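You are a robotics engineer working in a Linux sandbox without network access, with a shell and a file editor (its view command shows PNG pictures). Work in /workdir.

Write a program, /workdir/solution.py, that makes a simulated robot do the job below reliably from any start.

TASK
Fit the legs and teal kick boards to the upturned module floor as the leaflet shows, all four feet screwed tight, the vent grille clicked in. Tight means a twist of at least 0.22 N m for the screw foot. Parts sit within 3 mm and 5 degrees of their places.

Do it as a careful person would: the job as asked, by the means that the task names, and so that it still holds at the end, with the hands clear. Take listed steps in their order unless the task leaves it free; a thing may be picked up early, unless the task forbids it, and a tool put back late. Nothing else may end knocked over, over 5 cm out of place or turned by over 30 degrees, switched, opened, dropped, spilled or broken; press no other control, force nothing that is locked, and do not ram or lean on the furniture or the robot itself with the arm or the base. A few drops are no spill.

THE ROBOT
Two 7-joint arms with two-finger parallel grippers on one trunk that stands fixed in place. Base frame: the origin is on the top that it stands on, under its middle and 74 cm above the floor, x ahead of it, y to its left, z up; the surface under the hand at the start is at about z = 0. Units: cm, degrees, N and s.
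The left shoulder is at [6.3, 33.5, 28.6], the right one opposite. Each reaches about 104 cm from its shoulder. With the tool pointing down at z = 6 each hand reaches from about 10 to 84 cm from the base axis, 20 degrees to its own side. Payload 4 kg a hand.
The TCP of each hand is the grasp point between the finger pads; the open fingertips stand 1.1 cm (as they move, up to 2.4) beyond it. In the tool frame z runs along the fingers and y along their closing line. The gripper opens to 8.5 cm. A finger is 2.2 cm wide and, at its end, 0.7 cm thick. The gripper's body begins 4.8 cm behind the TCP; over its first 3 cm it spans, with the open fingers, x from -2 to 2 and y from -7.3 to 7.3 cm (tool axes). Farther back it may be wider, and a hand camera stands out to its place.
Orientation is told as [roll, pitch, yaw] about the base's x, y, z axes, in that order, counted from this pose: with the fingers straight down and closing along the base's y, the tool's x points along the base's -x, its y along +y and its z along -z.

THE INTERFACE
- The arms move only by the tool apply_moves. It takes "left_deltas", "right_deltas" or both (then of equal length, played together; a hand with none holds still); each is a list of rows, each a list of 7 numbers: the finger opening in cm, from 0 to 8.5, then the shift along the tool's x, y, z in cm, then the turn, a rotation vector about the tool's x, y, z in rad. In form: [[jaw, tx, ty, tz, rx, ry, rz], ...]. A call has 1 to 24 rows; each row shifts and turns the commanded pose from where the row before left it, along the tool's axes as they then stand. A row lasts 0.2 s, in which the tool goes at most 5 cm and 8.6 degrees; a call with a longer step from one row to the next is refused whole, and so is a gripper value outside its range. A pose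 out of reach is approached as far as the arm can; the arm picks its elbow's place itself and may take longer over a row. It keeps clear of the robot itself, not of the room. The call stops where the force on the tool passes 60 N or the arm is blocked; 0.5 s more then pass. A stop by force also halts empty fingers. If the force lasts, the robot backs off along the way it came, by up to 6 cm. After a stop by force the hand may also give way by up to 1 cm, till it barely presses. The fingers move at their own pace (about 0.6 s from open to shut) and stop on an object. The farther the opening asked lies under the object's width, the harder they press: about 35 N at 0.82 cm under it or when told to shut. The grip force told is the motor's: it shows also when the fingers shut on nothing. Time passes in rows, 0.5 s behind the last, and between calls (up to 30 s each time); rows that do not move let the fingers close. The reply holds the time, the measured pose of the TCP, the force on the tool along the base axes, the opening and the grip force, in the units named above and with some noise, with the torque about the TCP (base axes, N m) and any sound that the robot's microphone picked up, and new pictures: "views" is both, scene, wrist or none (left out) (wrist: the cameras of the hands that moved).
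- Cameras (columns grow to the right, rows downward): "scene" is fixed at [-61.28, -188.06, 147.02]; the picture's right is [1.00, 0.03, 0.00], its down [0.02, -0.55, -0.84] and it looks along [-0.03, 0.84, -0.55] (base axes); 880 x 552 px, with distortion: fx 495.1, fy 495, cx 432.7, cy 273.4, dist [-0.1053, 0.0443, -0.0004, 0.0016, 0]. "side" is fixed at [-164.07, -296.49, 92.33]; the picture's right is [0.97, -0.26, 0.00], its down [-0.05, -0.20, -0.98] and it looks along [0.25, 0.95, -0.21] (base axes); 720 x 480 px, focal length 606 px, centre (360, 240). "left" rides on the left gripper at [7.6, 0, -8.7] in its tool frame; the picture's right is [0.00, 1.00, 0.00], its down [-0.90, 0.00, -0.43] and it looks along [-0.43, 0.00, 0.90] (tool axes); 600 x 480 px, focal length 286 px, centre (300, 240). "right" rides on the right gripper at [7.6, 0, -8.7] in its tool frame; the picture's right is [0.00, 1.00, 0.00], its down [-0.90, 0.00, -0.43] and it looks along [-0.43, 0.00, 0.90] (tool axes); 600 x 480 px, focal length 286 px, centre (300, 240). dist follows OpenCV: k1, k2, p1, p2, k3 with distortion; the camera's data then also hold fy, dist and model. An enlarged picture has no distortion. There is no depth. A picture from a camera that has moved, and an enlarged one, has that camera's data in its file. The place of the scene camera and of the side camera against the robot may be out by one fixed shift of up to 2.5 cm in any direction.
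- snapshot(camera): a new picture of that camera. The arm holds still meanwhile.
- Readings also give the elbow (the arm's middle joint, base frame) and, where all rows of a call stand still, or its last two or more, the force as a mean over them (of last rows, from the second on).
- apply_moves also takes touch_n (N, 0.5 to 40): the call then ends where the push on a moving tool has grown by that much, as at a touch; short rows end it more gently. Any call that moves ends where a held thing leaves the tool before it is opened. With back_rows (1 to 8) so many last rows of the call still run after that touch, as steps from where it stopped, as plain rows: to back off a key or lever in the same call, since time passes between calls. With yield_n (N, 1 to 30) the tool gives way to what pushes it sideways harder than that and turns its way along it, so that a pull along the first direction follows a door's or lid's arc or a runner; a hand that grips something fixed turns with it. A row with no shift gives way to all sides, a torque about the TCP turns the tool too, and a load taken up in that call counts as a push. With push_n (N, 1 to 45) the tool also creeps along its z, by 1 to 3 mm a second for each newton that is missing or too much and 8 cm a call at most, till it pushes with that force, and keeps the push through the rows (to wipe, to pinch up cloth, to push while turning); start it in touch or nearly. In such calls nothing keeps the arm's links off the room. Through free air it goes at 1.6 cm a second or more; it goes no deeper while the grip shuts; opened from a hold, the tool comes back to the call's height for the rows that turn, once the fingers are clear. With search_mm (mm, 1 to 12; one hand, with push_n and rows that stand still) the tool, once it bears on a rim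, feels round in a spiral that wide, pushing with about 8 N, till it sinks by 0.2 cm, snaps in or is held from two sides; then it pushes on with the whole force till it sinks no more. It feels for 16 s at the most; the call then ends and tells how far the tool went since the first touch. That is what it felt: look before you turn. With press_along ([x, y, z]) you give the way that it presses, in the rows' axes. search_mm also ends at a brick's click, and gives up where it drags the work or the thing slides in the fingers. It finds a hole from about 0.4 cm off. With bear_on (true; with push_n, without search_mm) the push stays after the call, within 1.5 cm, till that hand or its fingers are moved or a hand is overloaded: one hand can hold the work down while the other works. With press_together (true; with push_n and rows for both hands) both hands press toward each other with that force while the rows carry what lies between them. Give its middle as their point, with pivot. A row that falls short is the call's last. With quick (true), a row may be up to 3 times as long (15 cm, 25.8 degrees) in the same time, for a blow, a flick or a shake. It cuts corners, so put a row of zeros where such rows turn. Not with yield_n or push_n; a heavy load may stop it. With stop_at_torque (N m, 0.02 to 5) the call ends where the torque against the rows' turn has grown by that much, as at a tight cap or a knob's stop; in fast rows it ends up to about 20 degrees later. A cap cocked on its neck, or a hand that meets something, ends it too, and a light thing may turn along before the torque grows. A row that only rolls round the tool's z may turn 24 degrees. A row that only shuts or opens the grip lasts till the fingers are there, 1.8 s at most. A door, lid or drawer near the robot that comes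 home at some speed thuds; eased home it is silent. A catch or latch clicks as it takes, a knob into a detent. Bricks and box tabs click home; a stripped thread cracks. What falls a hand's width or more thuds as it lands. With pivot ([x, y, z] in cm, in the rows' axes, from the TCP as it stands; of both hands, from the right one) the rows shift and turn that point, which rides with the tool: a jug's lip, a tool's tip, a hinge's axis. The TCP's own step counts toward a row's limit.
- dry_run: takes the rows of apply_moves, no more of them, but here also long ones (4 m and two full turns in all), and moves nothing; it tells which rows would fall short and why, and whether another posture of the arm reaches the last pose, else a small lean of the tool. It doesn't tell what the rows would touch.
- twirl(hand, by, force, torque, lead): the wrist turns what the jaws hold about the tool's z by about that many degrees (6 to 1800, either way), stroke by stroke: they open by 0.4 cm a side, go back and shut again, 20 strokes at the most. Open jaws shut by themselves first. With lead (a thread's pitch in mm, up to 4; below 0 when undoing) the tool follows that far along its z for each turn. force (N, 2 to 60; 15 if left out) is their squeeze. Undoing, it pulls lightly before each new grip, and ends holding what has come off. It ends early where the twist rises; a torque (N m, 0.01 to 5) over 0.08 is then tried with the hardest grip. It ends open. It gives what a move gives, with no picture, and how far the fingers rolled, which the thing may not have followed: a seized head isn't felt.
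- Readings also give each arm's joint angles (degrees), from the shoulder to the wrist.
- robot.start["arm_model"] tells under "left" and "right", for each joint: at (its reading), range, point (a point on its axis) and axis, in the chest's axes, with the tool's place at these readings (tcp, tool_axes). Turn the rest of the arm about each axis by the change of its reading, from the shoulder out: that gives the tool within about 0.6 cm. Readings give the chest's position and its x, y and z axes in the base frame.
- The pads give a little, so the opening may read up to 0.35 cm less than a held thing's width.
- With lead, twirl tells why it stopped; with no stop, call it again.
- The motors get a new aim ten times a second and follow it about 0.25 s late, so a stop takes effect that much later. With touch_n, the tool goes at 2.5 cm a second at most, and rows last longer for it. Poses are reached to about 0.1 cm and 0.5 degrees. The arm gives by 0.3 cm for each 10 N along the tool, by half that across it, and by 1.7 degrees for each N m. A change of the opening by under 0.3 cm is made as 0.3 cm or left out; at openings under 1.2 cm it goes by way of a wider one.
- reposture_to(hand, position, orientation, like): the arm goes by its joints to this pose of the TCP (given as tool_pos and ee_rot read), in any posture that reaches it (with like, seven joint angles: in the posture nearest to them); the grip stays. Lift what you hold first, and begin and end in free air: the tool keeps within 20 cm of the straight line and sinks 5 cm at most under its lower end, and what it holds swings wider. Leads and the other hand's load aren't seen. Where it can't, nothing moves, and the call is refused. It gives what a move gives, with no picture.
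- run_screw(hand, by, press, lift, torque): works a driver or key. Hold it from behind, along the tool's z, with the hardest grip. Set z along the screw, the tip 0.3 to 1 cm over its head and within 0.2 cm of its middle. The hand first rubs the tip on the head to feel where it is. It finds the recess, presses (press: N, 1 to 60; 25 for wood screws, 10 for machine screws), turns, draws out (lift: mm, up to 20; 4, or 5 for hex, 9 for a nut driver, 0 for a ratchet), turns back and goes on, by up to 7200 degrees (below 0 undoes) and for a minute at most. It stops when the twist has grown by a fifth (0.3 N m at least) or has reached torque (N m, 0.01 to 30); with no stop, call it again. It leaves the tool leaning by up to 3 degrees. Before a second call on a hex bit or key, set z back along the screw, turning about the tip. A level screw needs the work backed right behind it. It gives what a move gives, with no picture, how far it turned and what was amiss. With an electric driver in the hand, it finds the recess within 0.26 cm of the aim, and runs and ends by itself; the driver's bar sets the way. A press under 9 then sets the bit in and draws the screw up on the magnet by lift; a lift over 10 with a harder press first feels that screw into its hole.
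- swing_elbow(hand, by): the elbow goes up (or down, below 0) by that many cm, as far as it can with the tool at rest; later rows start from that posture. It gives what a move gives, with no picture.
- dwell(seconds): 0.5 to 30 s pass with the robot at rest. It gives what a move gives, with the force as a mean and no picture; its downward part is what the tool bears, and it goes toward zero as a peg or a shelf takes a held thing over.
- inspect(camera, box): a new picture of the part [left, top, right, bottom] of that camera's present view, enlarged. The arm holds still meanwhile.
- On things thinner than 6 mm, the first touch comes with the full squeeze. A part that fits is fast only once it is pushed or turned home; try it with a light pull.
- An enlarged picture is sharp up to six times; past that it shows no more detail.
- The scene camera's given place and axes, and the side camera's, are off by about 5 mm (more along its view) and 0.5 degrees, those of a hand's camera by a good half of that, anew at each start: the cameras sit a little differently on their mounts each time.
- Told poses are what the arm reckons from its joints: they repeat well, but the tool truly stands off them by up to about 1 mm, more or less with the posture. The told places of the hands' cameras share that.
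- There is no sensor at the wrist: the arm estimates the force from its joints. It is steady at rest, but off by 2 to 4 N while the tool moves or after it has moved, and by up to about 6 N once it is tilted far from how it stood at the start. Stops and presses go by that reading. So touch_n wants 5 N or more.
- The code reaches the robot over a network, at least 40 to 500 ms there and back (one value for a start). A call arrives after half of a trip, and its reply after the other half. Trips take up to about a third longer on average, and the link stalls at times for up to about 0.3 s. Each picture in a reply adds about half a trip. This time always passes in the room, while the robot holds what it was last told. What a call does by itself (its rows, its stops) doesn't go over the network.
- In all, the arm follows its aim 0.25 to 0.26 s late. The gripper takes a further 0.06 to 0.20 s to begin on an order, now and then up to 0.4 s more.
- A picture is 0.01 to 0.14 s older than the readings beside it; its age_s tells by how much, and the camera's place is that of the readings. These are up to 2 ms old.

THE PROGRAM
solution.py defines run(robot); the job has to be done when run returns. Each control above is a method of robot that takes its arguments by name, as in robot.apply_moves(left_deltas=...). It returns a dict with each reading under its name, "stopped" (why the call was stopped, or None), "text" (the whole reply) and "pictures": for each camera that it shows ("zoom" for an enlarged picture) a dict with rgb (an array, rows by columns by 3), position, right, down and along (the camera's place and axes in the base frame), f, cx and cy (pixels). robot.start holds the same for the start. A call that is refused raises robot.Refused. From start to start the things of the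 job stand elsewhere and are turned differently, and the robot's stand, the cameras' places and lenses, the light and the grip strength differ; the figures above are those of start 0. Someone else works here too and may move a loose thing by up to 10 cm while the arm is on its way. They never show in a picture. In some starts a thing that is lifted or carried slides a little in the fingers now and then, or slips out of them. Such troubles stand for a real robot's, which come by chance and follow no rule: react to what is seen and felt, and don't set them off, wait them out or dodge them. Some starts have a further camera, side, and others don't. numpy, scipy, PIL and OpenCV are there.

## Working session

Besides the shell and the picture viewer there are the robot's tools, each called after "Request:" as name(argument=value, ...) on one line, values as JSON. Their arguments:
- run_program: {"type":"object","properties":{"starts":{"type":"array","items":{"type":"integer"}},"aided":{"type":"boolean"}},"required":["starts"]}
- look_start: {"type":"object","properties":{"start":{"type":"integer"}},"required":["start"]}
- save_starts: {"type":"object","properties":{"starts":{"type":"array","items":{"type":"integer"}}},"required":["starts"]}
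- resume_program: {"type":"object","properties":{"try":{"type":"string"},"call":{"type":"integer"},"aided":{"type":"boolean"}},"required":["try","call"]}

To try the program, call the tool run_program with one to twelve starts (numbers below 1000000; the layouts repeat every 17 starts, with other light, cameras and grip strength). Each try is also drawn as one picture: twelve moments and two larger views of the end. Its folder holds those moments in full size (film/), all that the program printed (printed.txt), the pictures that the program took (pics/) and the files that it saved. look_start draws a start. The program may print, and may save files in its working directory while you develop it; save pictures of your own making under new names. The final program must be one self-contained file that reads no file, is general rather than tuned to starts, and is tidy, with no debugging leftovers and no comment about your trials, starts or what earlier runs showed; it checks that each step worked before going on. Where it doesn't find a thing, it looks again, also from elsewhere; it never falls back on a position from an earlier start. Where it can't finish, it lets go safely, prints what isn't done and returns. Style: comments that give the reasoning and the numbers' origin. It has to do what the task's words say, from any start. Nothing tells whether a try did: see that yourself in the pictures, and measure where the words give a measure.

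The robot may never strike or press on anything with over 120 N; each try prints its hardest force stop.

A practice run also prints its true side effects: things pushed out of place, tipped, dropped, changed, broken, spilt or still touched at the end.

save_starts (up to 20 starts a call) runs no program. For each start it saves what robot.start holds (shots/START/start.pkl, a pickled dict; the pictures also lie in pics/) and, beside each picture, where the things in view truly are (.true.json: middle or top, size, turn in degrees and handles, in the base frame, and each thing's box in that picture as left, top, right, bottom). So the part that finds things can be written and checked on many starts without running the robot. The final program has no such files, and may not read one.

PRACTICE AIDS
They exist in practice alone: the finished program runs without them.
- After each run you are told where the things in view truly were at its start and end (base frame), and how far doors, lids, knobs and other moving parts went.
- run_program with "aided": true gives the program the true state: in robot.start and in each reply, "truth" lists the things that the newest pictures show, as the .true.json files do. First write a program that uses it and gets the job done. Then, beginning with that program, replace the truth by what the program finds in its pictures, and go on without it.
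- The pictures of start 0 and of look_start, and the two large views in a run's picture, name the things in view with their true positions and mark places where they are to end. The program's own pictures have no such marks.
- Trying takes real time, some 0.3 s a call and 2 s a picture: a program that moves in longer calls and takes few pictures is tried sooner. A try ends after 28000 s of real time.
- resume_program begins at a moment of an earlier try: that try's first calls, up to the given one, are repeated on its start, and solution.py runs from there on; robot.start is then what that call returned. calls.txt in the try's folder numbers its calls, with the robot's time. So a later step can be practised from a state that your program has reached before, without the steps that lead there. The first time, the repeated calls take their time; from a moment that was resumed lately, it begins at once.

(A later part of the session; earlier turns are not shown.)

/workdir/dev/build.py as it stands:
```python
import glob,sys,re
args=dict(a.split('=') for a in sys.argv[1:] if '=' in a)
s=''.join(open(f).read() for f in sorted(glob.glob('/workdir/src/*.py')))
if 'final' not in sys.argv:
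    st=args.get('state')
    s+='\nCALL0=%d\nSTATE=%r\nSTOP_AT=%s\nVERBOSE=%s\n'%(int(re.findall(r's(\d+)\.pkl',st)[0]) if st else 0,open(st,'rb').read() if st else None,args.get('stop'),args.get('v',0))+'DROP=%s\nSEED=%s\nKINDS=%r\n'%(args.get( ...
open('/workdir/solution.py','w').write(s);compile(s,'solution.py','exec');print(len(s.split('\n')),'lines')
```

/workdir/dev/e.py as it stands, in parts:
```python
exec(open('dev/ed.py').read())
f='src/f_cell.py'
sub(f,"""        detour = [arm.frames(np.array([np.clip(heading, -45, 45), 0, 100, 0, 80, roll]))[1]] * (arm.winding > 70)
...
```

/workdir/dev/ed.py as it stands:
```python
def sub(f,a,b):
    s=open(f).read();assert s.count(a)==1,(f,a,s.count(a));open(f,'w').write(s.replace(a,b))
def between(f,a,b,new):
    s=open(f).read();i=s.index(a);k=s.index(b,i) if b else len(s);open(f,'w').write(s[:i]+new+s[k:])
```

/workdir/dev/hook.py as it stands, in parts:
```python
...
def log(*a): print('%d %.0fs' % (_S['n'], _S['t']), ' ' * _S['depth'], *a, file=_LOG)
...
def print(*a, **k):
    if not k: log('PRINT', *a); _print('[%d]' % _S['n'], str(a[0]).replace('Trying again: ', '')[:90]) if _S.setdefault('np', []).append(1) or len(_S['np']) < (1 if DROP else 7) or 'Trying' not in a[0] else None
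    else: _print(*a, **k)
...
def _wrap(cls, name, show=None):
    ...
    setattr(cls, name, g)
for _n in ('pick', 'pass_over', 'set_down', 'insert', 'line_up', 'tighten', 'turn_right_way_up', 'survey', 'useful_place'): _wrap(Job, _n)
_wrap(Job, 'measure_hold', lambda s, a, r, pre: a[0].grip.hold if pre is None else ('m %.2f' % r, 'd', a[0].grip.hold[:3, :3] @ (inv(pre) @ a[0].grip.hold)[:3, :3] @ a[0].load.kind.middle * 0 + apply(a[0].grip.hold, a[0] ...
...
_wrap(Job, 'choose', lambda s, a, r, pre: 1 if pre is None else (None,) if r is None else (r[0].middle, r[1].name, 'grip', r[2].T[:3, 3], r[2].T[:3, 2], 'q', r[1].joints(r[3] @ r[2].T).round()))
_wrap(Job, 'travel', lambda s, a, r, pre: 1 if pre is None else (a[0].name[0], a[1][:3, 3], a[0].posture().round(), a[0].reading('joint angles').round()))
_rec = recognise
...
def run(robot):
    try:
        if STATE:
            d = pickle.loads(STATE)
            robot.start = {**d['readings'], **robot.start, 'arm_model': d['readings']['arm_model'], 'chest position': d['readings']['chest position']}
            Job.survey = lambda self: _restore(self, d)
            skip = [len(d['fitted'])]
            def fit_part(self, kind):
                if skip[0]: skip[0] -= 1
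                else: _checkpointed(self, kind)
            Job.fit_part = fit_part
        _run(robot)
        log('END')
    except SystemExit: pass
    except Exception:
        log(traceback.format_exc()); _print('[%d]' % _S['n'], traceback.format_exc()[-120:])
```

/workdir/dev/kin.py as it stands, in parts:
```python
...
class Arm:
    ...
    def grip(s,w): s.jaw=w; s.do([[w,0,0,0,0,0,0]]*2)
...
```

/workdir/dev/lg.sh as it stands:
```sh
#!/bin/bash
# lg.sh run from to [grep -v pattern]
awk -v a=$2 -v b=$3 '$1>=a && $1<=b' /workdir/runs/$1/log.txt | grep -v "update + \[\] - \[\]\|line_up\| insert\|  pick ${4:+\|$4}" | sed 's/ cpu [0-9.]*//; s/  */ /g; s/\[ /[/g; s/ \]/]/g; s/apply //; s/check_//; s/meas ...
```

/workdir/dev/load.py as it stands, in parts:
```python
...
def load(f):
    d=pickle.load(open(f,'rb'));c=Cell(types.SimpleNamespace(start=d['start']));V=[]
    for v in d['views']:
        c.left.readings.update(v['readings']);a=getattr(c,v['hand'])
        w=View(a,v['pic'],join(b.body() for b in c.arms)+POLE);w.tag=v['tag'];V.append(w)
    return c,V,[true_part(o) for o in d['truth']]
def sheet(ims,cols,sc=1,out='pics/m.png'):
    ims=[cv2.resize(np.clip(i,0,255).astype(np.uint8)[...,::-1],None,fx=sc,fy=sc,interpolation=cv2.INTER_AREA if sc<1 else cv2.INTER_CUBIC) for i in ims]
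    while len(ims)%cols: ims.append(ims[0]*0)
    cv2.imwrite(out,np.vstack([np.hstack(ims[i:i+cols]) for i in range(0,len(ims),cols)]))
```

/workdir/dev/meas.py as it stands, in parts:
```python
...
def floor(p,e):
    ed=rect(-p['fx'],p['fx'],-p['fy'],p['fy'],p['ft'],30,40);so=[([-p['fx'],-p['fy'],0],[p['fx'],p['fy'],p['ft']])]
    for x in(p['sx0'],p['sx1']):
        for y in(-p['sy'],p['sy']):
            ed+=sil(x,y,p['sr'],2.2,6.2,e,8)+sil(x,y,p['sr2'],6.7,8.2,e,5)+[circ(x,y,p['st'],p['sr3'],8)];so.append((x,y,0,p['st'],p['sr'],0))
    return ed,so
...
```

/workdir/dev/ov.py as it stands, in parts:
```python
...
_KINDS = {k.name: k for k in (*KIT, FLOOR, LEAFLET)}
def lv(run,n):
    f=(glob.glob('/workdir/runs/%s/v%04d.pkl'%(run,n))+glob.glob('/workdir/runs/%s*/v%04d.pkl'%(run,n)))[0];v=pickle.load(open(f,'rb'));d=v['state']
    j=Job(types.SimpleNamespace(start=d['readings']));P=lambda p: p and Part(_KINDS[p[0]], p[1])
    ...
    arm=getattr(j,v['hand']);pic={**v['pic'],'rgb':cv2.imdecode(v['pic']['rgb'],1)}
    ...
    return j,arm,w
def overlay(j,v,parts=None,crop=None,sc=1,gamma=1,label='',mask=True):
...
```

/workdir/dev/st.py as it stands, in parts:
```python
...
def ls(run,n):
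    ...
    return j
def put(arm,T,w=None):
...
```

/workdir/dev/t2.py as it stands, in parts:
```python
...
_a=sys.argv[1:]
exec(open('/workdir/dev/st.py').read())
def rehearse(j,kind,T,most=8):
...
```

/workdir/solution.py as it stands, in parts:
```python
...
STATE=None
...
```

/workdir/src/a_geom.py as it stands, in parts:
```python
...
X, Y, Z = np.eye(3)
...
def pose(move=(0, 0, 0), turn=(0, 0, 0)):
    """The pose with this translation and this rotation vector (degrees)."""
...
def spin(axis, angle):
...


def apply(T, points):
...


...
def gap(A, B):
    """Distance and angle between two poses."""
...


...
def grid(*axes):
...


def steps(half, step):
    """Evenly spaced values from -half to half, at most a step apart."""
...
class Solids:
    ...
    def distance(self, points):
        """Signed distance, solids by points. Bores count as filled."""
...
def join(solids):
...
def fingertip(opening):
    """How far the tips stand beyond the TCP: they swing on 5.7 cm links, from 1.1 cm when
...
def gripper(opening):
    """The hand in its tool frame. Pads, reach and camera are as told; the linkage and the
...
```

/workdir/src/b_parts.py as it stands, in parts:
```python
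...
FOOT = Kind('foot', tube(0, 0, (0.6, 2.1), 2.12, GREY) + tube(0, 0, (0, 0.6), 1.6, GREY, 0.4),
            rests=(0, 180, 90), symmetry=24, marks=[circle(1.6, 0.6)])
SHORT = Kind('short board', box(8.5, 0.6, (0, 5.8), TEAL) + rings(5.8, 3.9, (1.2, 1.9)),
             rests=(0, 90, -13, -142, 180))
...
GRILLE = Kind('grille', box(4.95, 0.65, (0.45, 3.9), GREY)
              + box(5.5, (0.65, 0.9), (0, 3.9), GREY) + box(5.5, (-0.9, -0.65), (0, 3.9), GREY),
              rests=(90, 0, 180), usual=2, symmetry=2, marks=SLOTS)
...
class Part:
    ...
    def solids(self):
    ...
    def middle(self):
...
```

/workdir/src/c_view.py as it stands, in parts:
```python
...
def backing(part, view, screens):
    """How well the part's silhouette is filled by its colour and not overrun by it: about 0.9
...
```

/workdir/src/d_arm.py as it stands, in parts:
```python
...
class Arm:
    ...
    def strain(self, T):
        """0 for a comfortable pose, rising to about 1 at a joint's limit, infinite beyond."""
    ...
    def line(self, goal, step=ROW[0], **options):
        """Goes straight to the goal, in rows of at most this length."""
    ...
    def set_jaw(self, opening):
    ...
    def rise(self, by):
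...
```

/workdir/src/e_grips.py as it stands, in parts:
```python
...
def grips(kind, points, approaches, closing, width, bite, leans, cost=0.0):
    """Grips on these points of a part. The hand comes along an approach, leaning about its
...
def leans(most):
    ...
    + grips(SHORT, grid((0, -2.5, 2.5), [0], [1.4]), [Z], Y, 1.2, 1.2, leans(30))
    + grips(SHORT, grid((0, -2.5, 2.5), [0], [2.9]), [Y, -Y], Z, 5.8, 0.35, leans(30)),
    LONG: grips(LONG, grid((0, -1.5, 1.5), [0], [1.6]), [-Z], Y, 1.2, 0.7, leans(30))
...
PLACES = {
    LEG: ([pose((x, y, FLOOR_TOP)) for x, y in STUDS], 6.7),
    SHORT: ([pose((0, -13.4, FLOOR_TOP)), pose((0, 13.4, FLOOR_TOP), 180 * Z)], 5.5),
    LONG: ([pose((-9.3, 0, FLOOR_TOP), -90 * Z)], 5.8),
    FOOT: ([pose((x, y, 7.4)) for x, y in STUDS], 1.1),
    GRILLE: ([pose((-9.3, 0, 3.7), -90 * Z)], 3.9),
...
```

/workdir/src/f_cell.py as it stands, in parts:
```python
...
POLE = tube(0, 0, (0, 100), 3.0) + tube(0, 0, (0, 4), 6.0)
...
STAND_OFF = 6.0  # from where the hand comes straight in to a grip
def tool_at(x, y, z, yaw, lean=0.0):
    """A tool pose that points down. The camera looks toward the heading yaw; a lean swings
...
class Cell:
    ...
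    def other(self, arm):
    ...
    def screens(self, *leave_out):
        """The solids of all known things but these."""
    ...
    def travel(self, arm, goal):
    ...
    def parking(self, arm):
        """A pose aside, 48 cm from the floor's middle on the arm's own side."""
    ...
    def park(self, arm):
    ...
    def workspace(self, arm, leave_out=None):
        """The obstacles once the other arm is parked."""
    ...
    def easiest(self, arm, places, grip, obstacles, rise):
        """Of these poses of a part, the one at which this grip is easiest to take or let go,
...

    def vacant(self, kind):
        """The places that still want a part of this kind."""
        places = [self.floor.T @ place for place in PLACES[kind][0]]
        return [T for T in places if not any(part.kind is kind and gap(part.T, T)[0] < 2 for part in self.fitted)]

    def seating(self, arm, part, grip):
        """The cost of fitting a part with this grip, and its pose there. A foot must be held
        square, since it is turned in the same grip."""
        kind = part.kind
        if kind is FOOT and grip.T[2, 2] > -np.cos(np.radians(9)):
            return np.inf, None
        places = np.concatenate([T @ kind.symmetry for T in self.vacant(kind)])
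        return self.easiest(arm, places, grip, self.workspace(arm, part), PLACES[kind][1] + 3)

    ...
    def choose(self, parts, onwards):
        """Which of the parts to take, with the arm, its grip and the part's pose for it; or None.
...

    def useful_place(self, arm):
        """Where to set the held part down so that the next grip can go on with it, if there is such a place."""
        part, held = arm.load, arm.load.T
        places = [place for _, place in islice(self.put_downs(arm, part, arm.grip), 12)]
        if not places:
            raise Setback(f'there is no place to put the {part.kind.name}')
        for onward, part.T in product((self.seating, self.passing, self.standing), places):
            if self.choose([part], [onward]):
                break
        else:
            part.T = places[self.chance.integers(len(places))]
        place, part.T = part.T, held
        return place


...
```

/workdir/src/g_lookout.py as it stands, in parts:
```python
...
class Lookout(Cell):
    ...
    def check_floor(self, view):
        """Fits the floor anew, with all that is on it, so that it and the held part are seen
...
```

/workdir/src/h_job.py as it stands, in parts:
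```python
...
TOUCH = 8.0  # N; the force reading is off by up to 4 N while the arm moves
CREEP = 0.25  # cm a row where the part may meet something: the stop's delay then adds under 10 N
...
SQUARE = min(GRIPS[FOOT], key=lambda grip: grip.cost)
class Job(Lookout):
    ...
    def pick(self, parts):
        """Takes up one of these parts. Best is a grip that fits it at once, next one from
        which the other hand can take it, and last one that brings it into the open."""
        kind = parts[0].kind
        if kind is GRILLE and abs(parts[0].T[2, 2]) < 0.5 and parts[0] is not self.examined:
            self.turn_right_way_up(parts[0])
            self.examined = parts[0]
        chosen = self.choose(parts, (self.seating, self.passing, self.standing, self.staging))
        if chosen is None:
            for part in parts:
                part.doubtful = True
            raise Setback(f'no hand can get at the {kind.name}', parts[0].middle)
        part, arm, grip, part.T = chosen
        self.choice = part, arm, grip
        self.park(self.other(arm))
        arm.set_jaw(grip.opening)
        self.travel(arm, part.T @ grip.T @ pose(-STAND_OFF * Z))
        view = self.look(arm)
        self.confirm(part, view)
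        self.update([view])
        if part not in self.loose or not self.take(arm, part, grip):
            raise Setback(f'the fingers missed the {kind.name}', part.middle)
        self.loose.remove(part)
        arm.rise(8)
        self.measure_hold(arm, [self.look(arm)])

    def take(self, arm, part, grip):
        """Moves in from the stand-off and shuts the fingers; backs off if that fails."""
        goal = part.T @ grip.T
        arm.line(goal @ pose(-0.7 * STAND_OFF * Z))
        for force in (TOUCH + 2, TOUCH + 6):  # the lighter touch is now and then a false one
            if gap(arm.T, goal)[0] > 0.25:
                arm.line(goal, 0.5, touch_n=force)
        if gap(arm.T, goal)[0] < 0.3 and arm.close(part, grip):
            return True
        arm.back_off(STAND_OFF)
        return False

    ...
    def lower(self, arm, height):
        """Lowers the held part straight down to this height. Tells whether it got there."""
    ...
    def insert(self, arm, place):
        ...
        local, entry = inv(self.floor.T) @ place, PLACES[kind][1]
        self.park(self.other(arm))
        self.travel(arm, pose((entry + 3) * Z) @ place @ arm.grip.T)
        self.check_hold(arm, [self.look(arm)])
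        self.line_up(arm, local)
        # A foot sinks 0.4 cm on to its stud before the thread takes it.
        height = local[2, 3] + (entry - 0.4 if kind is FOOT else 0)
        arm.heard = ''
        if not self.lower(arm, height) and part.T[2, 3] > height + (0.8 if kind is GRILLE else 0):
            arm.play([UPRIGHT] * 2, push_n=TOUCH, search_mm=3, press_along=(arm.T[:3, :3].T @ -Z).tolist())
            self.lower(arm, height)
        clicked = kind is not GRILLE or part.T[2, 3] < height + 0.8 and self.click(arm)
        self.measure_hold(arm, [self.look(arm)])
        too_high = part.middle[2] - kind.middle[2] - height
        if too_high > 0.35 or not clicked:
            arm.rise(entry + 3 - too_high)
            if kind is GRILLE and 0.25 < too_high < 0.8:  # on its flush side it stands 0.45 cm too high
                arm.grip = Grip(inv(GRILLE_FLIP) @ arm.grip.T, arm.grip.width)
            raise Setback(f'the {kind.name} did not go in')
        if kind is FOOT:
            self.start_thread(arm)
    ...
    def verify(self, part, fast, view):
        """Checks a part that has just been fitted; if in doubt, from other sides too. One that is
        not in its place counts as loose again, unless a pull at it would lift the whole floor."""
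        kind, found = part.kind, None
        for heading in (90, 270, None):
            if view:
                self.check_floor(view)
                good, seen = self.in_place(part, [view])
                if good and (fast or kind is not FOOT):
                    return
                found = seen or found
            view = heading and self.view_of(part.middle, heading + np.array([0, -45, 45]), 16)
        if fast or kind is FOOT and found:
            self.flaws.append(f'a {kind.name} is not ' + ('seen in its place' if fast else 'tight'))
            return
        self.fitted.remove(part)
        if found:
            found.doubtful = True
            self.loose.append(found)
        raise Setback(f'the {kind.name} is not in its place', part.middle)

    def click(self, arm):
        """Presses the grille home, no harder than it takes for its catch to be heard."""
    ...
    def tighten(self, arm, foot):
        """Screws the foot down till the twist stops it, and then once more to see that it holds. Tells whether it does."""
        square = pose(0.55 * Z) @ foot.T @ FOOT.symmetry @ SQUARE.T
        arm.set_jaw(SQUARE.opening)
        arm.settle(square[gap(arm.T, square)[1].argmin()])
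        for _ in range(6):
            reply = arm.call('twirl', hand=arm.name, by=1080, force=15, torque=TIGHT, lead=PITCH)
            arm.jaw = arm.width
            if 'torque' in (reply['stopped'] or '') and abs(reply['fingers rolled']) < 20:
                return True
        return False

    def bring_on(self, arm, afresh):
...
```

```bash
cd /workdir && cat dev/mosaic.py dev/load.py dev/ed.py; python - <<'E'
import sys
sys.argv=['x']
__name__='x'
exec(open('/workdir/dev/ov.py').read())
ims=[]
for run,n in (('028_start200',218),('028_start204',240),('028_start201',156),('028_start203',676)):
    r=pickle.load(open('/workdir/runs/%s/r%04d.pkl'%(run,n),'rb'))
    for k in r['views'][:3]:
        j,a,v=lv(run,k)
        ims.append(overlay(j,v,[Part(_KINDS[r['kind']],r['T'])] if r['T'] is not None else [],label='%s %d'%(run,k)))
    while len(ims)%3: ims.append(ims[-1]*0)
sheet(ims,3,0.7)
E
```

```text
import sys
_a=sys.argv[1:];sys.argv=['x'];__name__='x'
exec(open('/workdir/dev/ov.py').read())
ims=[]
for run in _a:
    ns=sorted(int(f[-8:-4]) for f in glob.glob('runs/%s/v*.pkl'%run))[:32]
    L=[lv(run,n) for n in ns];fy=L[-1][0].floor.T[1,3]
    xs=np.arange(100,-30,-.25);ys=fy+np.arange(90,-90,-.25);P=grid(xs,ys,[0]);best=np.full(len(P),1e9);im=np.zeros((len(P),3))
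    for j,a,v in L:
        px=v.pixels(P);d=norm(P-v.eye,axis=1)/v.eye[2];ok=v.shows(px)&lookup(v.free,px)&(d<best)&(apply(inv(v.camera),P)[:,2]>1)
        im[ok]=lookup(v.rgb,px[ok]);best[ok]=d[ok]
    im=np.uint8(im.reshape(len(xs),len(ys),3)).copy()
    for x in range(-20,100,20): cv2.putText(im,'-%d'%x if 0 else 'x%d _'%x,(0,int((100-x)*4)),0,.4,(0,255,0))
    for y in range(-80,90,20): cv2.putText(im,'|%d'%y,(int((90-y)*4),12),0,.4,(0,255,0))
    cv2.putText(im,'fy %.0f'%fy,(600,500),0,.6,(0,255,0))
    ims.append(im)
sheet(ims,2)
import pickle,types,glob,sys,time,os
exec(''.join(open(f).read() for f in sorted(glob.glob('/workdir/src/*.py'))))
np.set_printoptions(precision=2,suppress=True,linewidth=170)
RUNS=sorted(glob.glob('/workdir/runs/*/survey.pkl'))
def true_part(o):
    n=o['name'];c=np.array(o['centre'],float);R=spin(Z,o['yaw'])
    if n.endswith('leg'): return Part(LEG,pose(c-2.8*Z))
    if n.endswith('foot'): return Part(FOOT,pose(c-1.1*Z))
    if n.startswith('short'): return Part(SHORT,pose(c)@R@pose((0,-2.5,-2.9)))
    if n.startswith('long'): return Part(LONG,pose(c)@R@pose((0,-2.3,-2.9)))
    if n.endswith('grille'): return Part(GRILLE,pose(c)@R@spin(X,o['tilt'])@pose((0,0,-1.95)))
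    if n.endswith('floor'): return Part(FLOOR,pose(c*[1,1,0])@R@spin(Z,90))
    if n.endswith('leaflet'): return Part(LEAFLET,pose(c*[1,1,0])@R@spin(Z,90))
def load(f):
    d=pickle.load(open(f,'rb'));c=Cell(types.SimpleNamespace(start=d['start']));V=[]
    for v in d['views']:
        c.left.readings.update(v['readings']);a=getattr(c,v['hand'])
        w=View(a,v['pic'],join(b.body() for b in c.arms)+POLE);w.tag=v['tag'];V.append(w)
    return c,V,[true_part(o) for o in d['truth']]
def sheet(ims,cols,sc=1,out='pics/m.png'):
    ims=[cv2.resize(np.clip(i,0,255).astype(np.uint8)[...,::-1],None,fx=sc,fy=sc,interpolation=cv2.INTER_AREA if sc<1 else cv2.INTER_CUBIC) for i in ims]
    while len(ims)%cols: ims.append(ims[0]*0)
    cv2.imwrite(out,np.vstack([np.hstack(ims[i:i+cols]) for i in range(0,len(ims),cols)]))
def sub(f,a,b):
    s=open(f).read();assert s.count(a)==1,(f,a,s.count(a));open(f,'w').write(s.replace(a,b))
def between(f,a,b,new):
    s=open(f).read();i=s.index(a);k=s.index(b,i) if b else len(s);open(f,'w').write(s[:i]+new+s[k:])
```

View /workdir/pics/m.png

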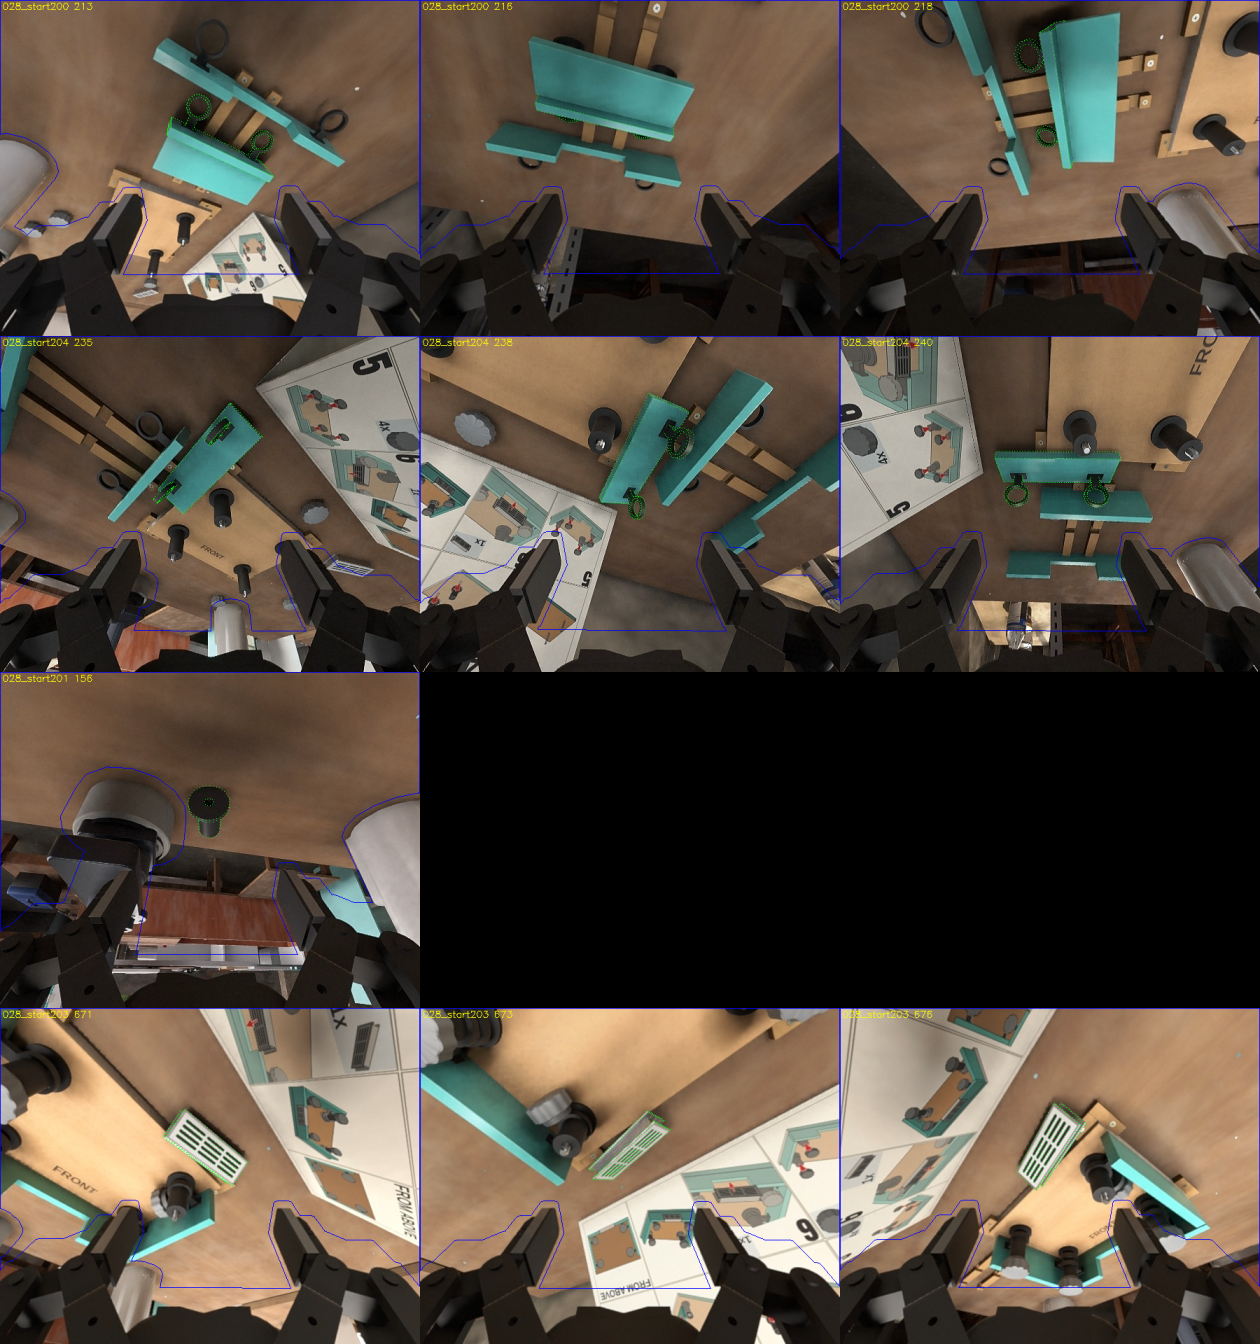

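```bash
cd /workdir && for f in runs/0[12]*/log.txt; do grep -q INJECTED $f || { grep -n "slipped\|has slid\|left the tool\|leaves" $f | head -3 | sed "s|^|$(basename $(dirname $f)) |" | cut -c1-230; }; done | head -40
```

```text
021_start15 67:85 180s    . r apply 14 {} [ 42.98 -34.29  17.43] F [-0.3 -0.2 -1. ] w 0.0 stopped in row 6 (right hand): the held thing left the tool; the commanded pose is now the measured one heard: thud
021_start15 68:85 180s  PRINT Trying again: the leg slipped out of the fingers.
023_start10 130:162 316s    . l apply 24 {} [33.78 11.98 16.99] F [-0.7 -0.5  1.4] w 0.0 stopped in row 13 (left hand): the held thing left the tool; the commanded pose is now the measured one 
023_start10 131:162 316s  PRINT Trying again: the short board slipped out of the fingers.
023_start15 338:348 1295s   . r apply 2 {} [ 38.81 -48.88  10.85] F [-0.5 -0.2 -1.8] w 0.0 stopped in row 2 (right hand): the held thing left the tool; the commanded pose is now the measured one 
023_start15 339:348 1295s  PRINT Trying again: the foot slipped out of the fingers.
023_start8 254:320 1204s  PRINT Trying again: the foot has slid in the fingers.
024_start10 10:162 317s    . l apply 24 {} [33.24 10.58 17.01] F [0.8 0.5 0.9] w 0.0 stopped in row 17 (left hand): the held thing left the tool; the commanded pose is now the measured one 
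024_start10 11:162 317s  PRINT Trying again: the short board slipped out of the fingers.
```

```bash
cd /workdir && cat > dev/ip.py <<'E'
import sys,re
_a=sys.argv[1:];sys.argv=['x'];__name__='x'
exec(open('/workdir/dev/ov.py').read())
res={}
for f in sorted(sum((glob.glob('/workdir/runs/%s*/log.txt'%r) for r in _a),[])):
    run=f.split('/')[-2]
    for l in open(f):
        if ' in_place ' in l:
            n=int(l.split()[0]);j,a,v=lv(run,n);j.check_floor(v);p=j.fitted[-1]
            b=backing(p,v,j.screens(p));ok=' True ' in l
            res.setdefault(p.kind.name,[]).append(round(float(b),2)) if ok else print(run,n,p.kind.name,'%.2f'%b,l.split('in_place')[1][:70].strip())
for k,v in res.items(): print(k,sorted(v)[:10],np.median(v))
E
time python dev/ip.py 023 028
```

```text
023_start2 207 long board 0.98 long board False [-0.    0.12  0.29  0.84] cpu 0.1
023_start2 406 grille 1.00 grille False [-0.05 -0.06 -0.53  2.32] cpu 0.1
028_start203 505 foot 0.41 foot False None cpu 0.0
028_start203 507 foot 0.50 foot False None cpu 0.0
028_start203 509 foot 0.80 foot False [ 0.08  0.1  -1.1   0.58] cpu 0.0
leg [-0.16, 0.03, 0.2, 0.5, 0.51, 0.53, 0.55, 0.55, 0.56, 0.6] 0.86
short board [0.91, 0.96, 0.98, 0.98, 0.98, 0.98, 0.98, 0.98, 0.98, 0.99] 0.98
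long board [0.77, 0.86, 0.98, 0.98, 0.99, 0.99, 0.99, 1.0] 0.985
foot [0.98, 0.99, 0.99, 0.99, 0.99, 1.0, 1.0, 1.0, 1.0, 1.0] 1.0
grille [0.9, 0.91, 0.92, 0.93, 0.95] 0.92
real	0m23.543s
user	0m40.381s
sys	0m0.806s
```

```bash
cd /workdir && rm -rf src_old4 && cp -r src src_old4 && python - <<'E'
exec(open('dev/ed.py').read())
f='src/h_job.py'
sub(f,"""        if chosen is None:
            for part in parts:
                part.doubtful = True
""","""        if chosen is None:
            for part in parts:
                part.doubtful = True
            self.drag(parts)
""")
sub(f,"""    def take(self, arm, part, grip):
""",'''    def drag(self, parts):
        """Drags one of these parts toward the open, with the shut fingertips on its top."""
        way = self.dragging(parts)
        if way:
            arm, T, shift = way
            self.park(self.other(arm))
            self.travel(arm, pose(STAND_OFF * Z) @ T)
            arm.set_jaw(0.0)
            arm.line(pose(Z) @ T)
            arm.line(pose(-Z) @ T, CREEP, touch_n=TOUCH)
            arm.line(pose(shift - 0.1 * Z) @ arm.T, 0.5, touch_n=TOUCH + 10)
            arm.rise(STAND_OFF)

    def take(self, arm, part, grip):
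''')
sub(f,"""        if not self.lower(arm, height) and part.T[2, 3] > height + (0.8 if kind is GRILLE else 0):
""","""        down = self.lower(arm, height) or kind is GRILLE and part.T[2, 3] < height + 0.8
        if not down or kind is FOOT:  # on the stud's rim a foot stands too little higher to tell
""")
sub(f,"""        clicked = kind is not GRILLE or part.T[2, 3] < height + 0.8 and self.click(arm)
""","""        clicked = kind is not GRILLE or part.T[2, 3] < height + 0.8 and self.click(arm)
""")
sub(f,"""        if fast or kind is FOOT and found:
            self.flaws.append(f'a {kind.name} is not ' + ('seen in its place' if fast else 'tight'))
            return
""","""        if fast:
            self.flaws.append(f'a {kind.name} is not seen in its place')
            return
""")
sub(f,'''        """Screws the foot down till the twist stops it, and then once more to see that it holds. Tells whether it does."""
''','''        """Screws the foot down till the twist stops it, and then once more to see that it holds.
        Tells whether it has stayed on its stud."""
''')
sub(f,"""            if 'torque' in (reply['stopped'] or '') and abs(reply['fingers rolled']) < 20:
                return True
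        return False
""","""            if arm.width < SQUARE.width - 0.6:
                return False
            if 'torque' in (reply['stopped'] or '') and abs(reply['fingers rolled']) < 20:
                return True
        self.flaws.append('a foot is not tight')
        return True
""")
f='src/f_cell.py'
between(f,"    def vacant(self, kind):","    def seating(",'''    def vacant(self, part):
        """The places that still want a part like this, and that no other lies over."""
        kind, loose = part.kind, join([POLE] + [other.solids for other in self.loose if other is not part])
        places = [self.floor.T @ place for place in PLACES[kind][0]]
        return [T for T in places if not any(other.kind is kind and gap(other.T, T)[0] < 2 for other in self.fitted)
                and all(loose.distance(apply(pose(z * Z) @ T, kind.skin)).min() > 0 for z in (0, PLACES[kind][1] / 2))]

''')
sub(f,"""        kind = part.kind
        if kind is FOOT and grip.T[2, 2] > -np.cos(np.radians(9)):
            return np.inf, None
        places = np.concatenate([T @ kind.symmetry for T in self.vacant(kind)])
        return self.easiest(arm, places, grip,""","""        kind, places = part.kind, [T @ part.kind.symmetry for T in self.vacant(part)]
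        if not places or kind is FOOT and grip.T[2, 2] > -np.cos(np.radians(9)):
            return np.inf, None
        return self.easiest(arm, np.concatenate(places), grip,""")
sub(f,"    def useful_place(self, arm):",'''    def dragging(self, parts):
        """How to drag one of these parts 8 cm toward the open: the arm, its pose as the fingertips
        touch the part's top, and the shift; or None. A little chance keeps it from repeating itself."""
        least, best = np.inf, None
        shifts, shares = apply(spin(Z, np.arange(0, 360, 15)), 8 * X[None]), np.linspace(0, 1, 5)[:, None]
        for part, arm in product(parts, self.arms):
            obstacles, skin = self.workspace(arm, part), apply(part.T, part.kind.skin)
            top = skin[(skin[:, 2] - 2 * norm((skin - part.middle)[:, :2], axis=1)).argmax()]
            tools = np.array([tool_at(*top, *turn) for turn in grid(range(0, 360, 30), (0, 20, 40))]) @ pose(-fingertip(0) * Z)
            for way in shares * shifts:
                room = np.array([obstacles[1:].distance(skin + shift).min(axis=0) for shift in way])
                cost = (4 * np.maximum(0, min(0, room[0].min()) - room.min()) - np.minimum(room[-1], 5).mean()
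                        + 2 * (part.T[2, 2] > 0.99) + self.chance.random())
                paths = pose(np.vstack([STAND_OFF * Z, way]))[:, None] @ tools
                costs = cost + arm.strain(paths).max(axis=0) + 2 * (1 + tools[:, 2, 2])
                for i in np.argsort(costs):
                    if costs[i] < least and self.room(arm, paths[:, i], obstacles, 0.0)[1:].min() > 0.4:
                        least, best = costs[i], (arm, tools[i], way[-1])
        return best

    def useful_place(self, arm):''')
f='src/e_grips.py'
sub(f,"grips(SHORT, grid((0, -2.5, 2.5), [0], [2.9]), [Y, -Y], Z, 5.8, 0.35, leans(30))","grips(SHORT, grid((0, -2.5, 2.5, -7, 7), [0], [2.9]), [Y, -Y], Z, 5.8, 0.35, leans(30))")
f='dev/build.py'
sub(f,"re.findall(r's(\\d+)\\.pkl',st)","re.findall(r'[sv](\\d+)\\.pkl',st)")
f='dev/hook.py'
sub(f,"d = pickle.loads(STATE)\n","d = pickle.loads(STATE); d = d.get('state', d)\n")
sub(f,"'useful_place'): _wrap","'useful_place', 'drag'): _wrap")
sub(f,"_wrap(Job, 'travel',","_wrap(Job, 'dragging', lambda s, a, r, pre: 1 if pre is None else (None,) if r is None else (r[0].name, r[1][:3, 3], r[1][:3, 2], r[2]))\n_wrap(Job, 'travel',")
E
cat > dev/t3.py <<'E'
import sys
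_a=sys.argv[1:]
exec(open('/workdir/dev/st.py').read())
for run,n in (('028_start200',218),('028_start204',240),('028_start201',156),('028_start203',676)):
    r=pickle.load(open('/workdir/runs/%s/r%04d.pkl'%(run,n),'rb'))
    j=ls(run,r['views'][-1]);k=_KINDS[r['kind']];j.loose.append(Part(k,r['T']))
    parts=[p for p in j.loose if p.kind is k]
    for a in j.arms: put(a,j.parking(a),8.5)
    t=time.process_time();c=j.choose(parts,(j.seating,j.passing,j.standing,j.staging))
    print(run,[p.middle.round(1) for p in parts],c and (c[0].middle,c[1].name,c[2].T[:3,3]),'%.1f'%(time.process_time()-t))
    for _ in range(2):
        t=time.process_time();w=j.dragging(parts);print('   ',w and (w[0].name,w[1][:3,3],w[1][:3,2],w[2]),'%.1f'%(time.process_time()-t))
E
python dev/t3.py
```

```text
028_start200 [array([34.8, 52.1,  5.3]), array([34.5, 55.3,  3.5])] None 0.5
    ('left', array([34.31, 52.21,  8.36]), array([ 0.,  0., -1.]), array([-0., -8.,  0.])) 0.4
    ('left', array([34.31, 52.21,  8.36]), array([ 0.,  0., -1.]), array([-0., -8.,  0.])) 0.4
028_start204 [array([34.5, 15.5,  3.4]), array([40.8, 10.6,  1.8])] None 0.7
    ('left', array([35.02, 15.52,  8.73]), array([ 0.,  0., -1.]), array([6.93, 4.  , 0.  ])) 0.5
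    ('left', array([35.74, 15.93,  8.58]), array([-0.3 , -0.17, -0.94]), array([-8.,  0.,  0.])) 0.7
028_start201 [array([ 3.3, -8.7,  1.7])] None 0.2
    ('left', array([ 4.55, -9.4 ,  5.26]), array([-0.3 ,  0.17, -0.94]), array([ 4.  , -6.93,  0.  ])) 0.2
    ('left', array([ 4.55, -9.4 ,  5.26]), array([-0.3 ,  0.17, -0.94]), array([ 5.66, -5.66,  0.  ])) 0.1
028_start203 [array([ 44.9, -12.5,   1.9])] None 0.5
    ('right', array([ 44.8 , -12.5 ,   5.22]), array([ 0.,  0., -1.]), array([2.07, 7.73, 0.  ])) 0.6
    ('left', array([ 44.8 , -12.5 ,   5.22]), array([ 0.,  0., -1.]), array([2.07, 7.73, 0.  ])) 0.6
```

```bash
cd /workdir && python - <<'E'
exec(open('dev/ed.py').read())
f='src/f_cell.py'
between(f,"    def dragging(self, parts):","    def useful_place(",'''    def dragging(self, parts):
        """How to drag one of these parts 8 cm toward the open: the arm, its pose as the fingertips
        touch the part's top, and the shift; or None. A little chance keeps it from repeating itself."""
        least, best = np.inf, None
        ways = np.linspace(0, 1, 5)[:, None] * apply(spin(Z, np.arange(0, 360, 15)), 8 * X[None])
        turns = np.array([tool_at(0, 0, 0, *turn) for turn in grid(range(0, 360, 30), (0, 20, 40))]) @ pose(-fingertip(0) * Z)
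        for part, arm in product(parts, self.arms):
            obstacles, skin = self.workspace(arm, part), apply(part.T, part.kind.skin)
            body = skin[part.solids[part.solids.colour == part.kind.colour].distance(skin).min(axis=0) < 0.01]
            tops = [body[(body[:, 2] - 2 * norm((body - part.middle - along * part.T[:3, 0])[:, :2], axis=1)).argmax()]
                    for along in steps(0.8 * part.kind.reach, 3.5)]
            tools = np.array([T for top in tops for T in pose(top) @ turns if gripper(0).distance(apply(inv(T), skin)).min() > -0.7])
            awkward = 2 * (1 + tools[:, 2, 2]) + 0.15 * norm(tools[:, :3, 3] - part.middle, axis=1)
            for way in ways:
                room = np.array([obstacles[1:].distance(skin + shift).min(axis=0) for shift in way])
                # One that stands upright is more likely hemmed in by a fallen one than the other way round.
                cost = (4 * (min(0, room[0].min()) - min(0, room.min())) - np.minimum(room[-1], 5).mean()
                        + 5 * (part.T[2, 2] > 0.99) + self.chance.random())
                paths = pose(np.vstack([STAND_OFF * Z, way]))[:, None] @ tools
                costs = cost + awkward + arm.strain(paths).max(axis=0)
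                for i in np.argsort(costs):
                    if costs[i] < least and self.room(arm, paths[:, i], obstacles, 0.0)[1:].min() > 0.4:
                        least, best = costs[i], (arm, tools[i], way[-1])
        return best

''')
E
python dev/t3.py
```

```text
028_start200 [array([34.8, 52.1,  5.3]), array([34.5, 55.3,  3.5])] None 0.6
    ('left', array([34.31, 52.21,  8.36]), array([ 0.,  0., -1.]), array([-0., -8.,  0.])) 0.6
    ('left', array([34.31, 52.21,  8.36]), array([ 0.,  0., -1.]), array([-0., -8.,  0.])) 0.6
028_start204 [array([34.5, 15.5,  3.4]), array([40.8, 10.6,  1.8])] None 0.8
    ('left', array([47.31, 11.14,  4.65]), array([ 0.,  0., -1.]), array([2.07, 7.73, 0.  ])) 1.1
    ('right', array([44.31, 10.97,  4.7 ]), array([ 0.,  0., -1.]), array([4.  , 6.93, 0.  ])) 1.1
028_start201 [array([ 3.3, -8.7,  1.7])] None 0.2
    ('left', array([  4.07, -10.38,   4.32]), array([-0.3 ,  0.17, -0.94]), array([ 5.66, -5.66,  0.  ])) 0.8
    ('left', array([  4.07, -10.38,   4.32]), array([-0.3 ,  0.17, -0.94]), array([ 5.66, -5.66,  0.  ])) 0.3
028_start203 [array([ 44.9, -12.5,   1.9])] None 0.5
    ('right', array([ 44.94, -14.  ,   5.62]), array([ 0.,  0., -1.]), array([2.07, 7.73, 0.  ])) 1.6
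    ('left', array([ 44.94, -14.  ,   5.62]), array([ 0.,  0., -1.]), array([2.07, 7.73, 0.  ])) 1.6
```

```bash
cd /workdir && python - <<'E'
exec(open('dev/ed.py').read())
f='src/f_cell.py'
sub(f,"""                room = np.array([obstacles[1:].distance(skin + shift).min(axis=0) for shift in way])
                # One that stands upright is more likely hemmed in by a fallen one than the other way round.
                cost = (4 * (min(0, room[0].min()) - min(0, room.min())) - np.minimum(room[-1], 5).mean()
                        + 5 * (part.T[2, 2] > 0.99) + self.chance.random())
""","""                room = np.array([obstacles[1:].distance(skin + shift) for shift in way])
                overlap = np.maximum(0, -room.min(axis=2))  # with each obstacle, along the way
                # One that stands upright is more likely hemmed in by a fallen one than the other way round.
                cost = (4 * (overlap.max(axis=0) - overlap[0]).sum() - room[-1].min(axis=0, initial=5).mean()
                        + 5 * (part.T[2, 2] > 0.99) + self.chance.random())
""")
E
python dev/t3.py; python dev/build.py state=runs/028_start200/v0218.pkl stop=6; tail -3 runs/028_start200/calls.txt; sed -n 215,220p runs/028_start200/calls.txt | cut -c1-150
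```

```text
028_start200 [array([34.8, 52.1,  5.3]), array([34.5, 55.3,  3.5])] None 0.9
    ('left', array([34.31, 52.21,  8.36]), array([ 0.,  0., -1.]), array([-0., -8.,  0.])) 0.6
    ('left', array([34.31, 52.21,  8.36]), array([ 0.,  0., -1.]), array([-0., -8.,  0.])) 0.5
028_start204 [array([34.5, 15.5,  3.4]), array([40.8, 10.6,  1.8])] None 0.7
    ('left', array([40.32, 10.75,  4.78]), array([ 0.,  0., -1.]), array([-8.,  0.,  0.])) 0.6
    ('right', array([40.32, 10.75,  4.78]), array([ 0.,  0., -1.]), array([-8.,  0.,  0.])) 0.6
028_start201 [array([ 3.3, -8.7,  1.7])] None 0.2
    ('left', array([  4.07, -10.38,   4.32]), array([-0.3 ,  0.17, -0.94]), array([ 5.66, -5.66,  0.  ])) 0.7
    ('left', array([  4.07, -10.38,   4.32]), array([-0.3 ,  0.17, -0.94]), array([ 5.66, -5.66,  0.  ])) 0.4
028_start203 [array([ 44.9, -12.5,   1.9])] None 0.6
    ('right', array([ 44.94, -14.  ,   5.62]), array([ 0.,  0., -1.]), array([2.07, 7.73, 0.  ])) 1.7
    ('left', array([ 44.94, -14.  ,   5.62]), array([ 0.,  0., -1.]), array([2.07, 7.73, 0.  ])) 1.6
1882 lines
646 2201.5 s apply_moves
647 2202.3 s apply_moves
648 2220.9 s apply_moves
215 445.3 s apply_moves
216 446.1 s apply_moves
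217 448.7 s apply_moves
218 449.6 s apply_moves
219 466.4 s apply_moves
220 467.4 s apply_moves
```

Request:
resume_program(try="028_start200", call=218)

```text
start 200: the program ran to its end; ended at 638 s after 85 calls; force stops 0; side effects: none; picture: runs/029_start200/film.png
truly, at the start (base frame, cm): plinth leg middle [23.1, 4.7, 2.8], turned -65.0 degrees; plinth leg middle [39.4, 0.8, 2.8], turned -42.0 degrees; plinth leg middle [54.3, -5.1, 2.8], turned -106.0 degrees; short kick board middle [34.5, 48.0, 3.4], turned 0.0 degrees; short kick board middle [34.5, 57.0, 3.4], turned 0.0 degrees; long kick board middle [35.5, 65.8, 3.4], turned 0.0 degrees; screw foot middle [24.9, -4.0, 1.1], turned -3.0 degrees; screw foot middle [8.6, 10.4, 1.1], turned 73.0 degrees; screw foot middle [45.0, -8.9, 1.1], turned 116.0 degrees; vent grille middle [46.7, -19.2, 0.9], turned -116.0 degrees; plinth leaflet middle [61.9, 21.8, 13.3], turned -88.0 degrees; module floor middle [32.5, 25.0, 4.3], turned -90.0 degrees
truly, at the end (base frame, cm): plinth leg middle [38.4, 15.5, 4.6], turned -49.0 degrees; plinth leg middle [38.4, 34.5, 4.6], turned 3.0 degrees; plinth leg middle [26.8, 15.5, 4.6], turned 42.0 degrees; plinth leg middle [26.8, 34.5, 4.6], turned 82.0 degrees; short kick board middle [32.6, 14.1, 4.7], turned 0.0 degrees; short kick board middle [32.7, 35.9, 4.7], turned 180.0 degrees; long kick board middle [35.5, 65.8, 3.4], turned 0.0 degrees; screw foot middle [24.9, -4.0, 1.1], turned -3.0 degrees; screw foot middle [8.6, 10.4, 1.1], turned 73.0 degrees; screw foot middle [45.0, -8.9, 1.1], turned 116.0 degrees; vent grille middle [46.7, -19.2, 0.9], turned -116.0 degrees; module floor middle [32.5, 25.0, 4.3], turned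 -90.0 degrees; plinth leaflet middle [61.9, 21.8, 13.3], turned -88.0 degrees
[240] no hand can get at the short board.
```

```bash
cd /workdir && W=170 dev/lg.sh 029_start200 218 300 "travel\|hold\|floor" | head -40
```

```text
218 0s === fit_part short board
233 481s recognise short board [28.3 57.6 3.] 3 (array([34.54, 55.26, 3.47]), array([0. , -0.28, 0.96]))
233 481s choose None
233 481s drag 
233 481s dragging right [34.31 50.65 7.79] [0. 0.64 -0.77] [-0. -8. 0.]
238 503s . r 8 {'touch_n': 8.0} [34.36 50.74 8.51] F [2.2 1.9 -1.4] w 0.0 stopped in row 6 (right hand): the force on the tool changed by as much as was asked; the comman
239 507s . r 17 {'touch_n': 18.0} [34.35 42.72 8.49] F [-0.1 2. -0.7] w 0.0 
240 508s PRINT Trying again: no hand can get at the short board.
248 528s recognise short board [34.5 55.3 3.5] 3 (array([34.51, 55.29, 3.49]), array([-0. , -0.29, 0.96]))
255 554s recognise short board [34.8 52.1 5.3] 3 (array([34.98, 45.43, 3.4]), array([-0., 0., 1.]))
255 554s choose [34.98 45.43 3.4] left grip [0. 0. 5.65] [0. 0. -1.] q [23. 27. 130. 0. 23. 23.]
258 570s confirm 0.91 [-0.01 0. 0.]
260 573s . l 9 {'touch_n': 10.0} [34.99 45.46 6.12] F [-0.6 0.1 1.6] w 3.17 
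273 593s . l 24 {'touch_n': 8.0} [32.65 11.83 7.51] F [2. 0.9 -0.1] w 1.2 
274 593s . l 1 {'touch_n': 8.0} [32.65 11.7 7.44] F [0.7 1.2 2.1] w 1.2 
278 598s in_place short board True [0.04 0.04 0.09 1.18]
278 598s === fit_part short board
278 598s choose [34.51 55.29 3.49] left grip [-1.5 0. 5.65] [0. 0. -1.] q [50. 37. 111. -15. 47. -118.]
282 606s confirm 0.92 [0.01 0.03 0.]
284 610s . l 9 {'touch_n': 10.0} [33.03 56.12 6.15] F [1.4 0.1 1.1] w 3.2 
298 632s . l 24 {'touch_n': 8.0} [33.87 38.45 7.64] F [1. 0.3 0.4] w 1.2 
299 633s . l 1 {'touch_n': 8.0} [34.11 38.42 7.56] F [-0.1 1. 3.8] w 1.2 
```

```bash
cd /workdir && python dev/build.py state=runs/028_start204/v0240.pkl stop=6
```

```text
1882 lines
```

Request:
resume_program(try="028_start204", call=240)

```text
start 204: the program ran to its end; ended at 1755 s after 403 calls; force stops 0; side effects: none; picture: runs/030_start204/film.png
truly, at the start (base frame, cm): plinth leg middle [14.7, -36.0, 2.8], turned 165.0 degrees; plinth leg middle [14.7, -45.3, 2.8], turned -38.0 degrees; plinth leg middle [57.4, -43.3, 2.8], turned -99.0 degrees; plinth leg middle [32.2, -26.2, 2.8], turned -107.0 degrees; short kick board middle [34.5, 18.0, 3.4], turned 0.0 degrees; short kick board middle [34.5, 27.0, 3.4], turned 0.0 degrees; long kick board middle [35.5, 35.8, 3.4], turned 0.0 degrees; screw foot middle [35.3, -37.6, 1.1], turned 139.0 degrees; screw foot middle [23.7, -40.9, 1.1], turned -39.0 degrees; screw foot middle [47.3, -10.5, 1.1], turned -102.0 degrees; vent grille middle [44.4, -33.1, 0.9], turned 115.0 degrees; module floor middle [32.5, -5.0, 4.3], turned -90.0 degrees; plinth leaflet middle [61.9, -8.2, 13.3], turned -90.0 degrees
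truly, at the end (base frame, cm): plinth leg middle [26.7, -14.6, 4.6], turned 120.0 degrees; plinth leg middle [26.8, 4.4, 4.6], turned 68.0 degrees; plinth leg middle [38.4, 4.4, 4.6], turned -27.0 degrees; plinth leg middle [38.3, -14.6, 4.6], turned -92.0 degrees; short kick board middle [32.6, -16.0, 4.7], turned 0.0 degrees; short kick board middle [39.7, 11.5, 4.1], turned 2.0 degrees; long kick board middle [35.5, 35.8, 3.4], turned 0.0 degrees; screw foot middle [35.3, -37.6, 1.1], turned 139.0 degrees; screw foot middle [23.6, -40.9, 1.1], turned -39.0 degrees; screw foot middle [47.3, -10.5, 1.1], turned -102.0 degrees; vent grille middle [44.4, -33.1, 0.9], turned 115.0 degrees
[255] no hand can get at the short board.
[299] no hand can get at the short board.
[316] no hand can get at the short board.
[332] no hand can get at the short board.
[347] no hand can get at the short board.
[361] no hand can get at the short board.
[643] Not done: a short board could not be fitted; still to be fitted: 1 x short board, 1 x long
```

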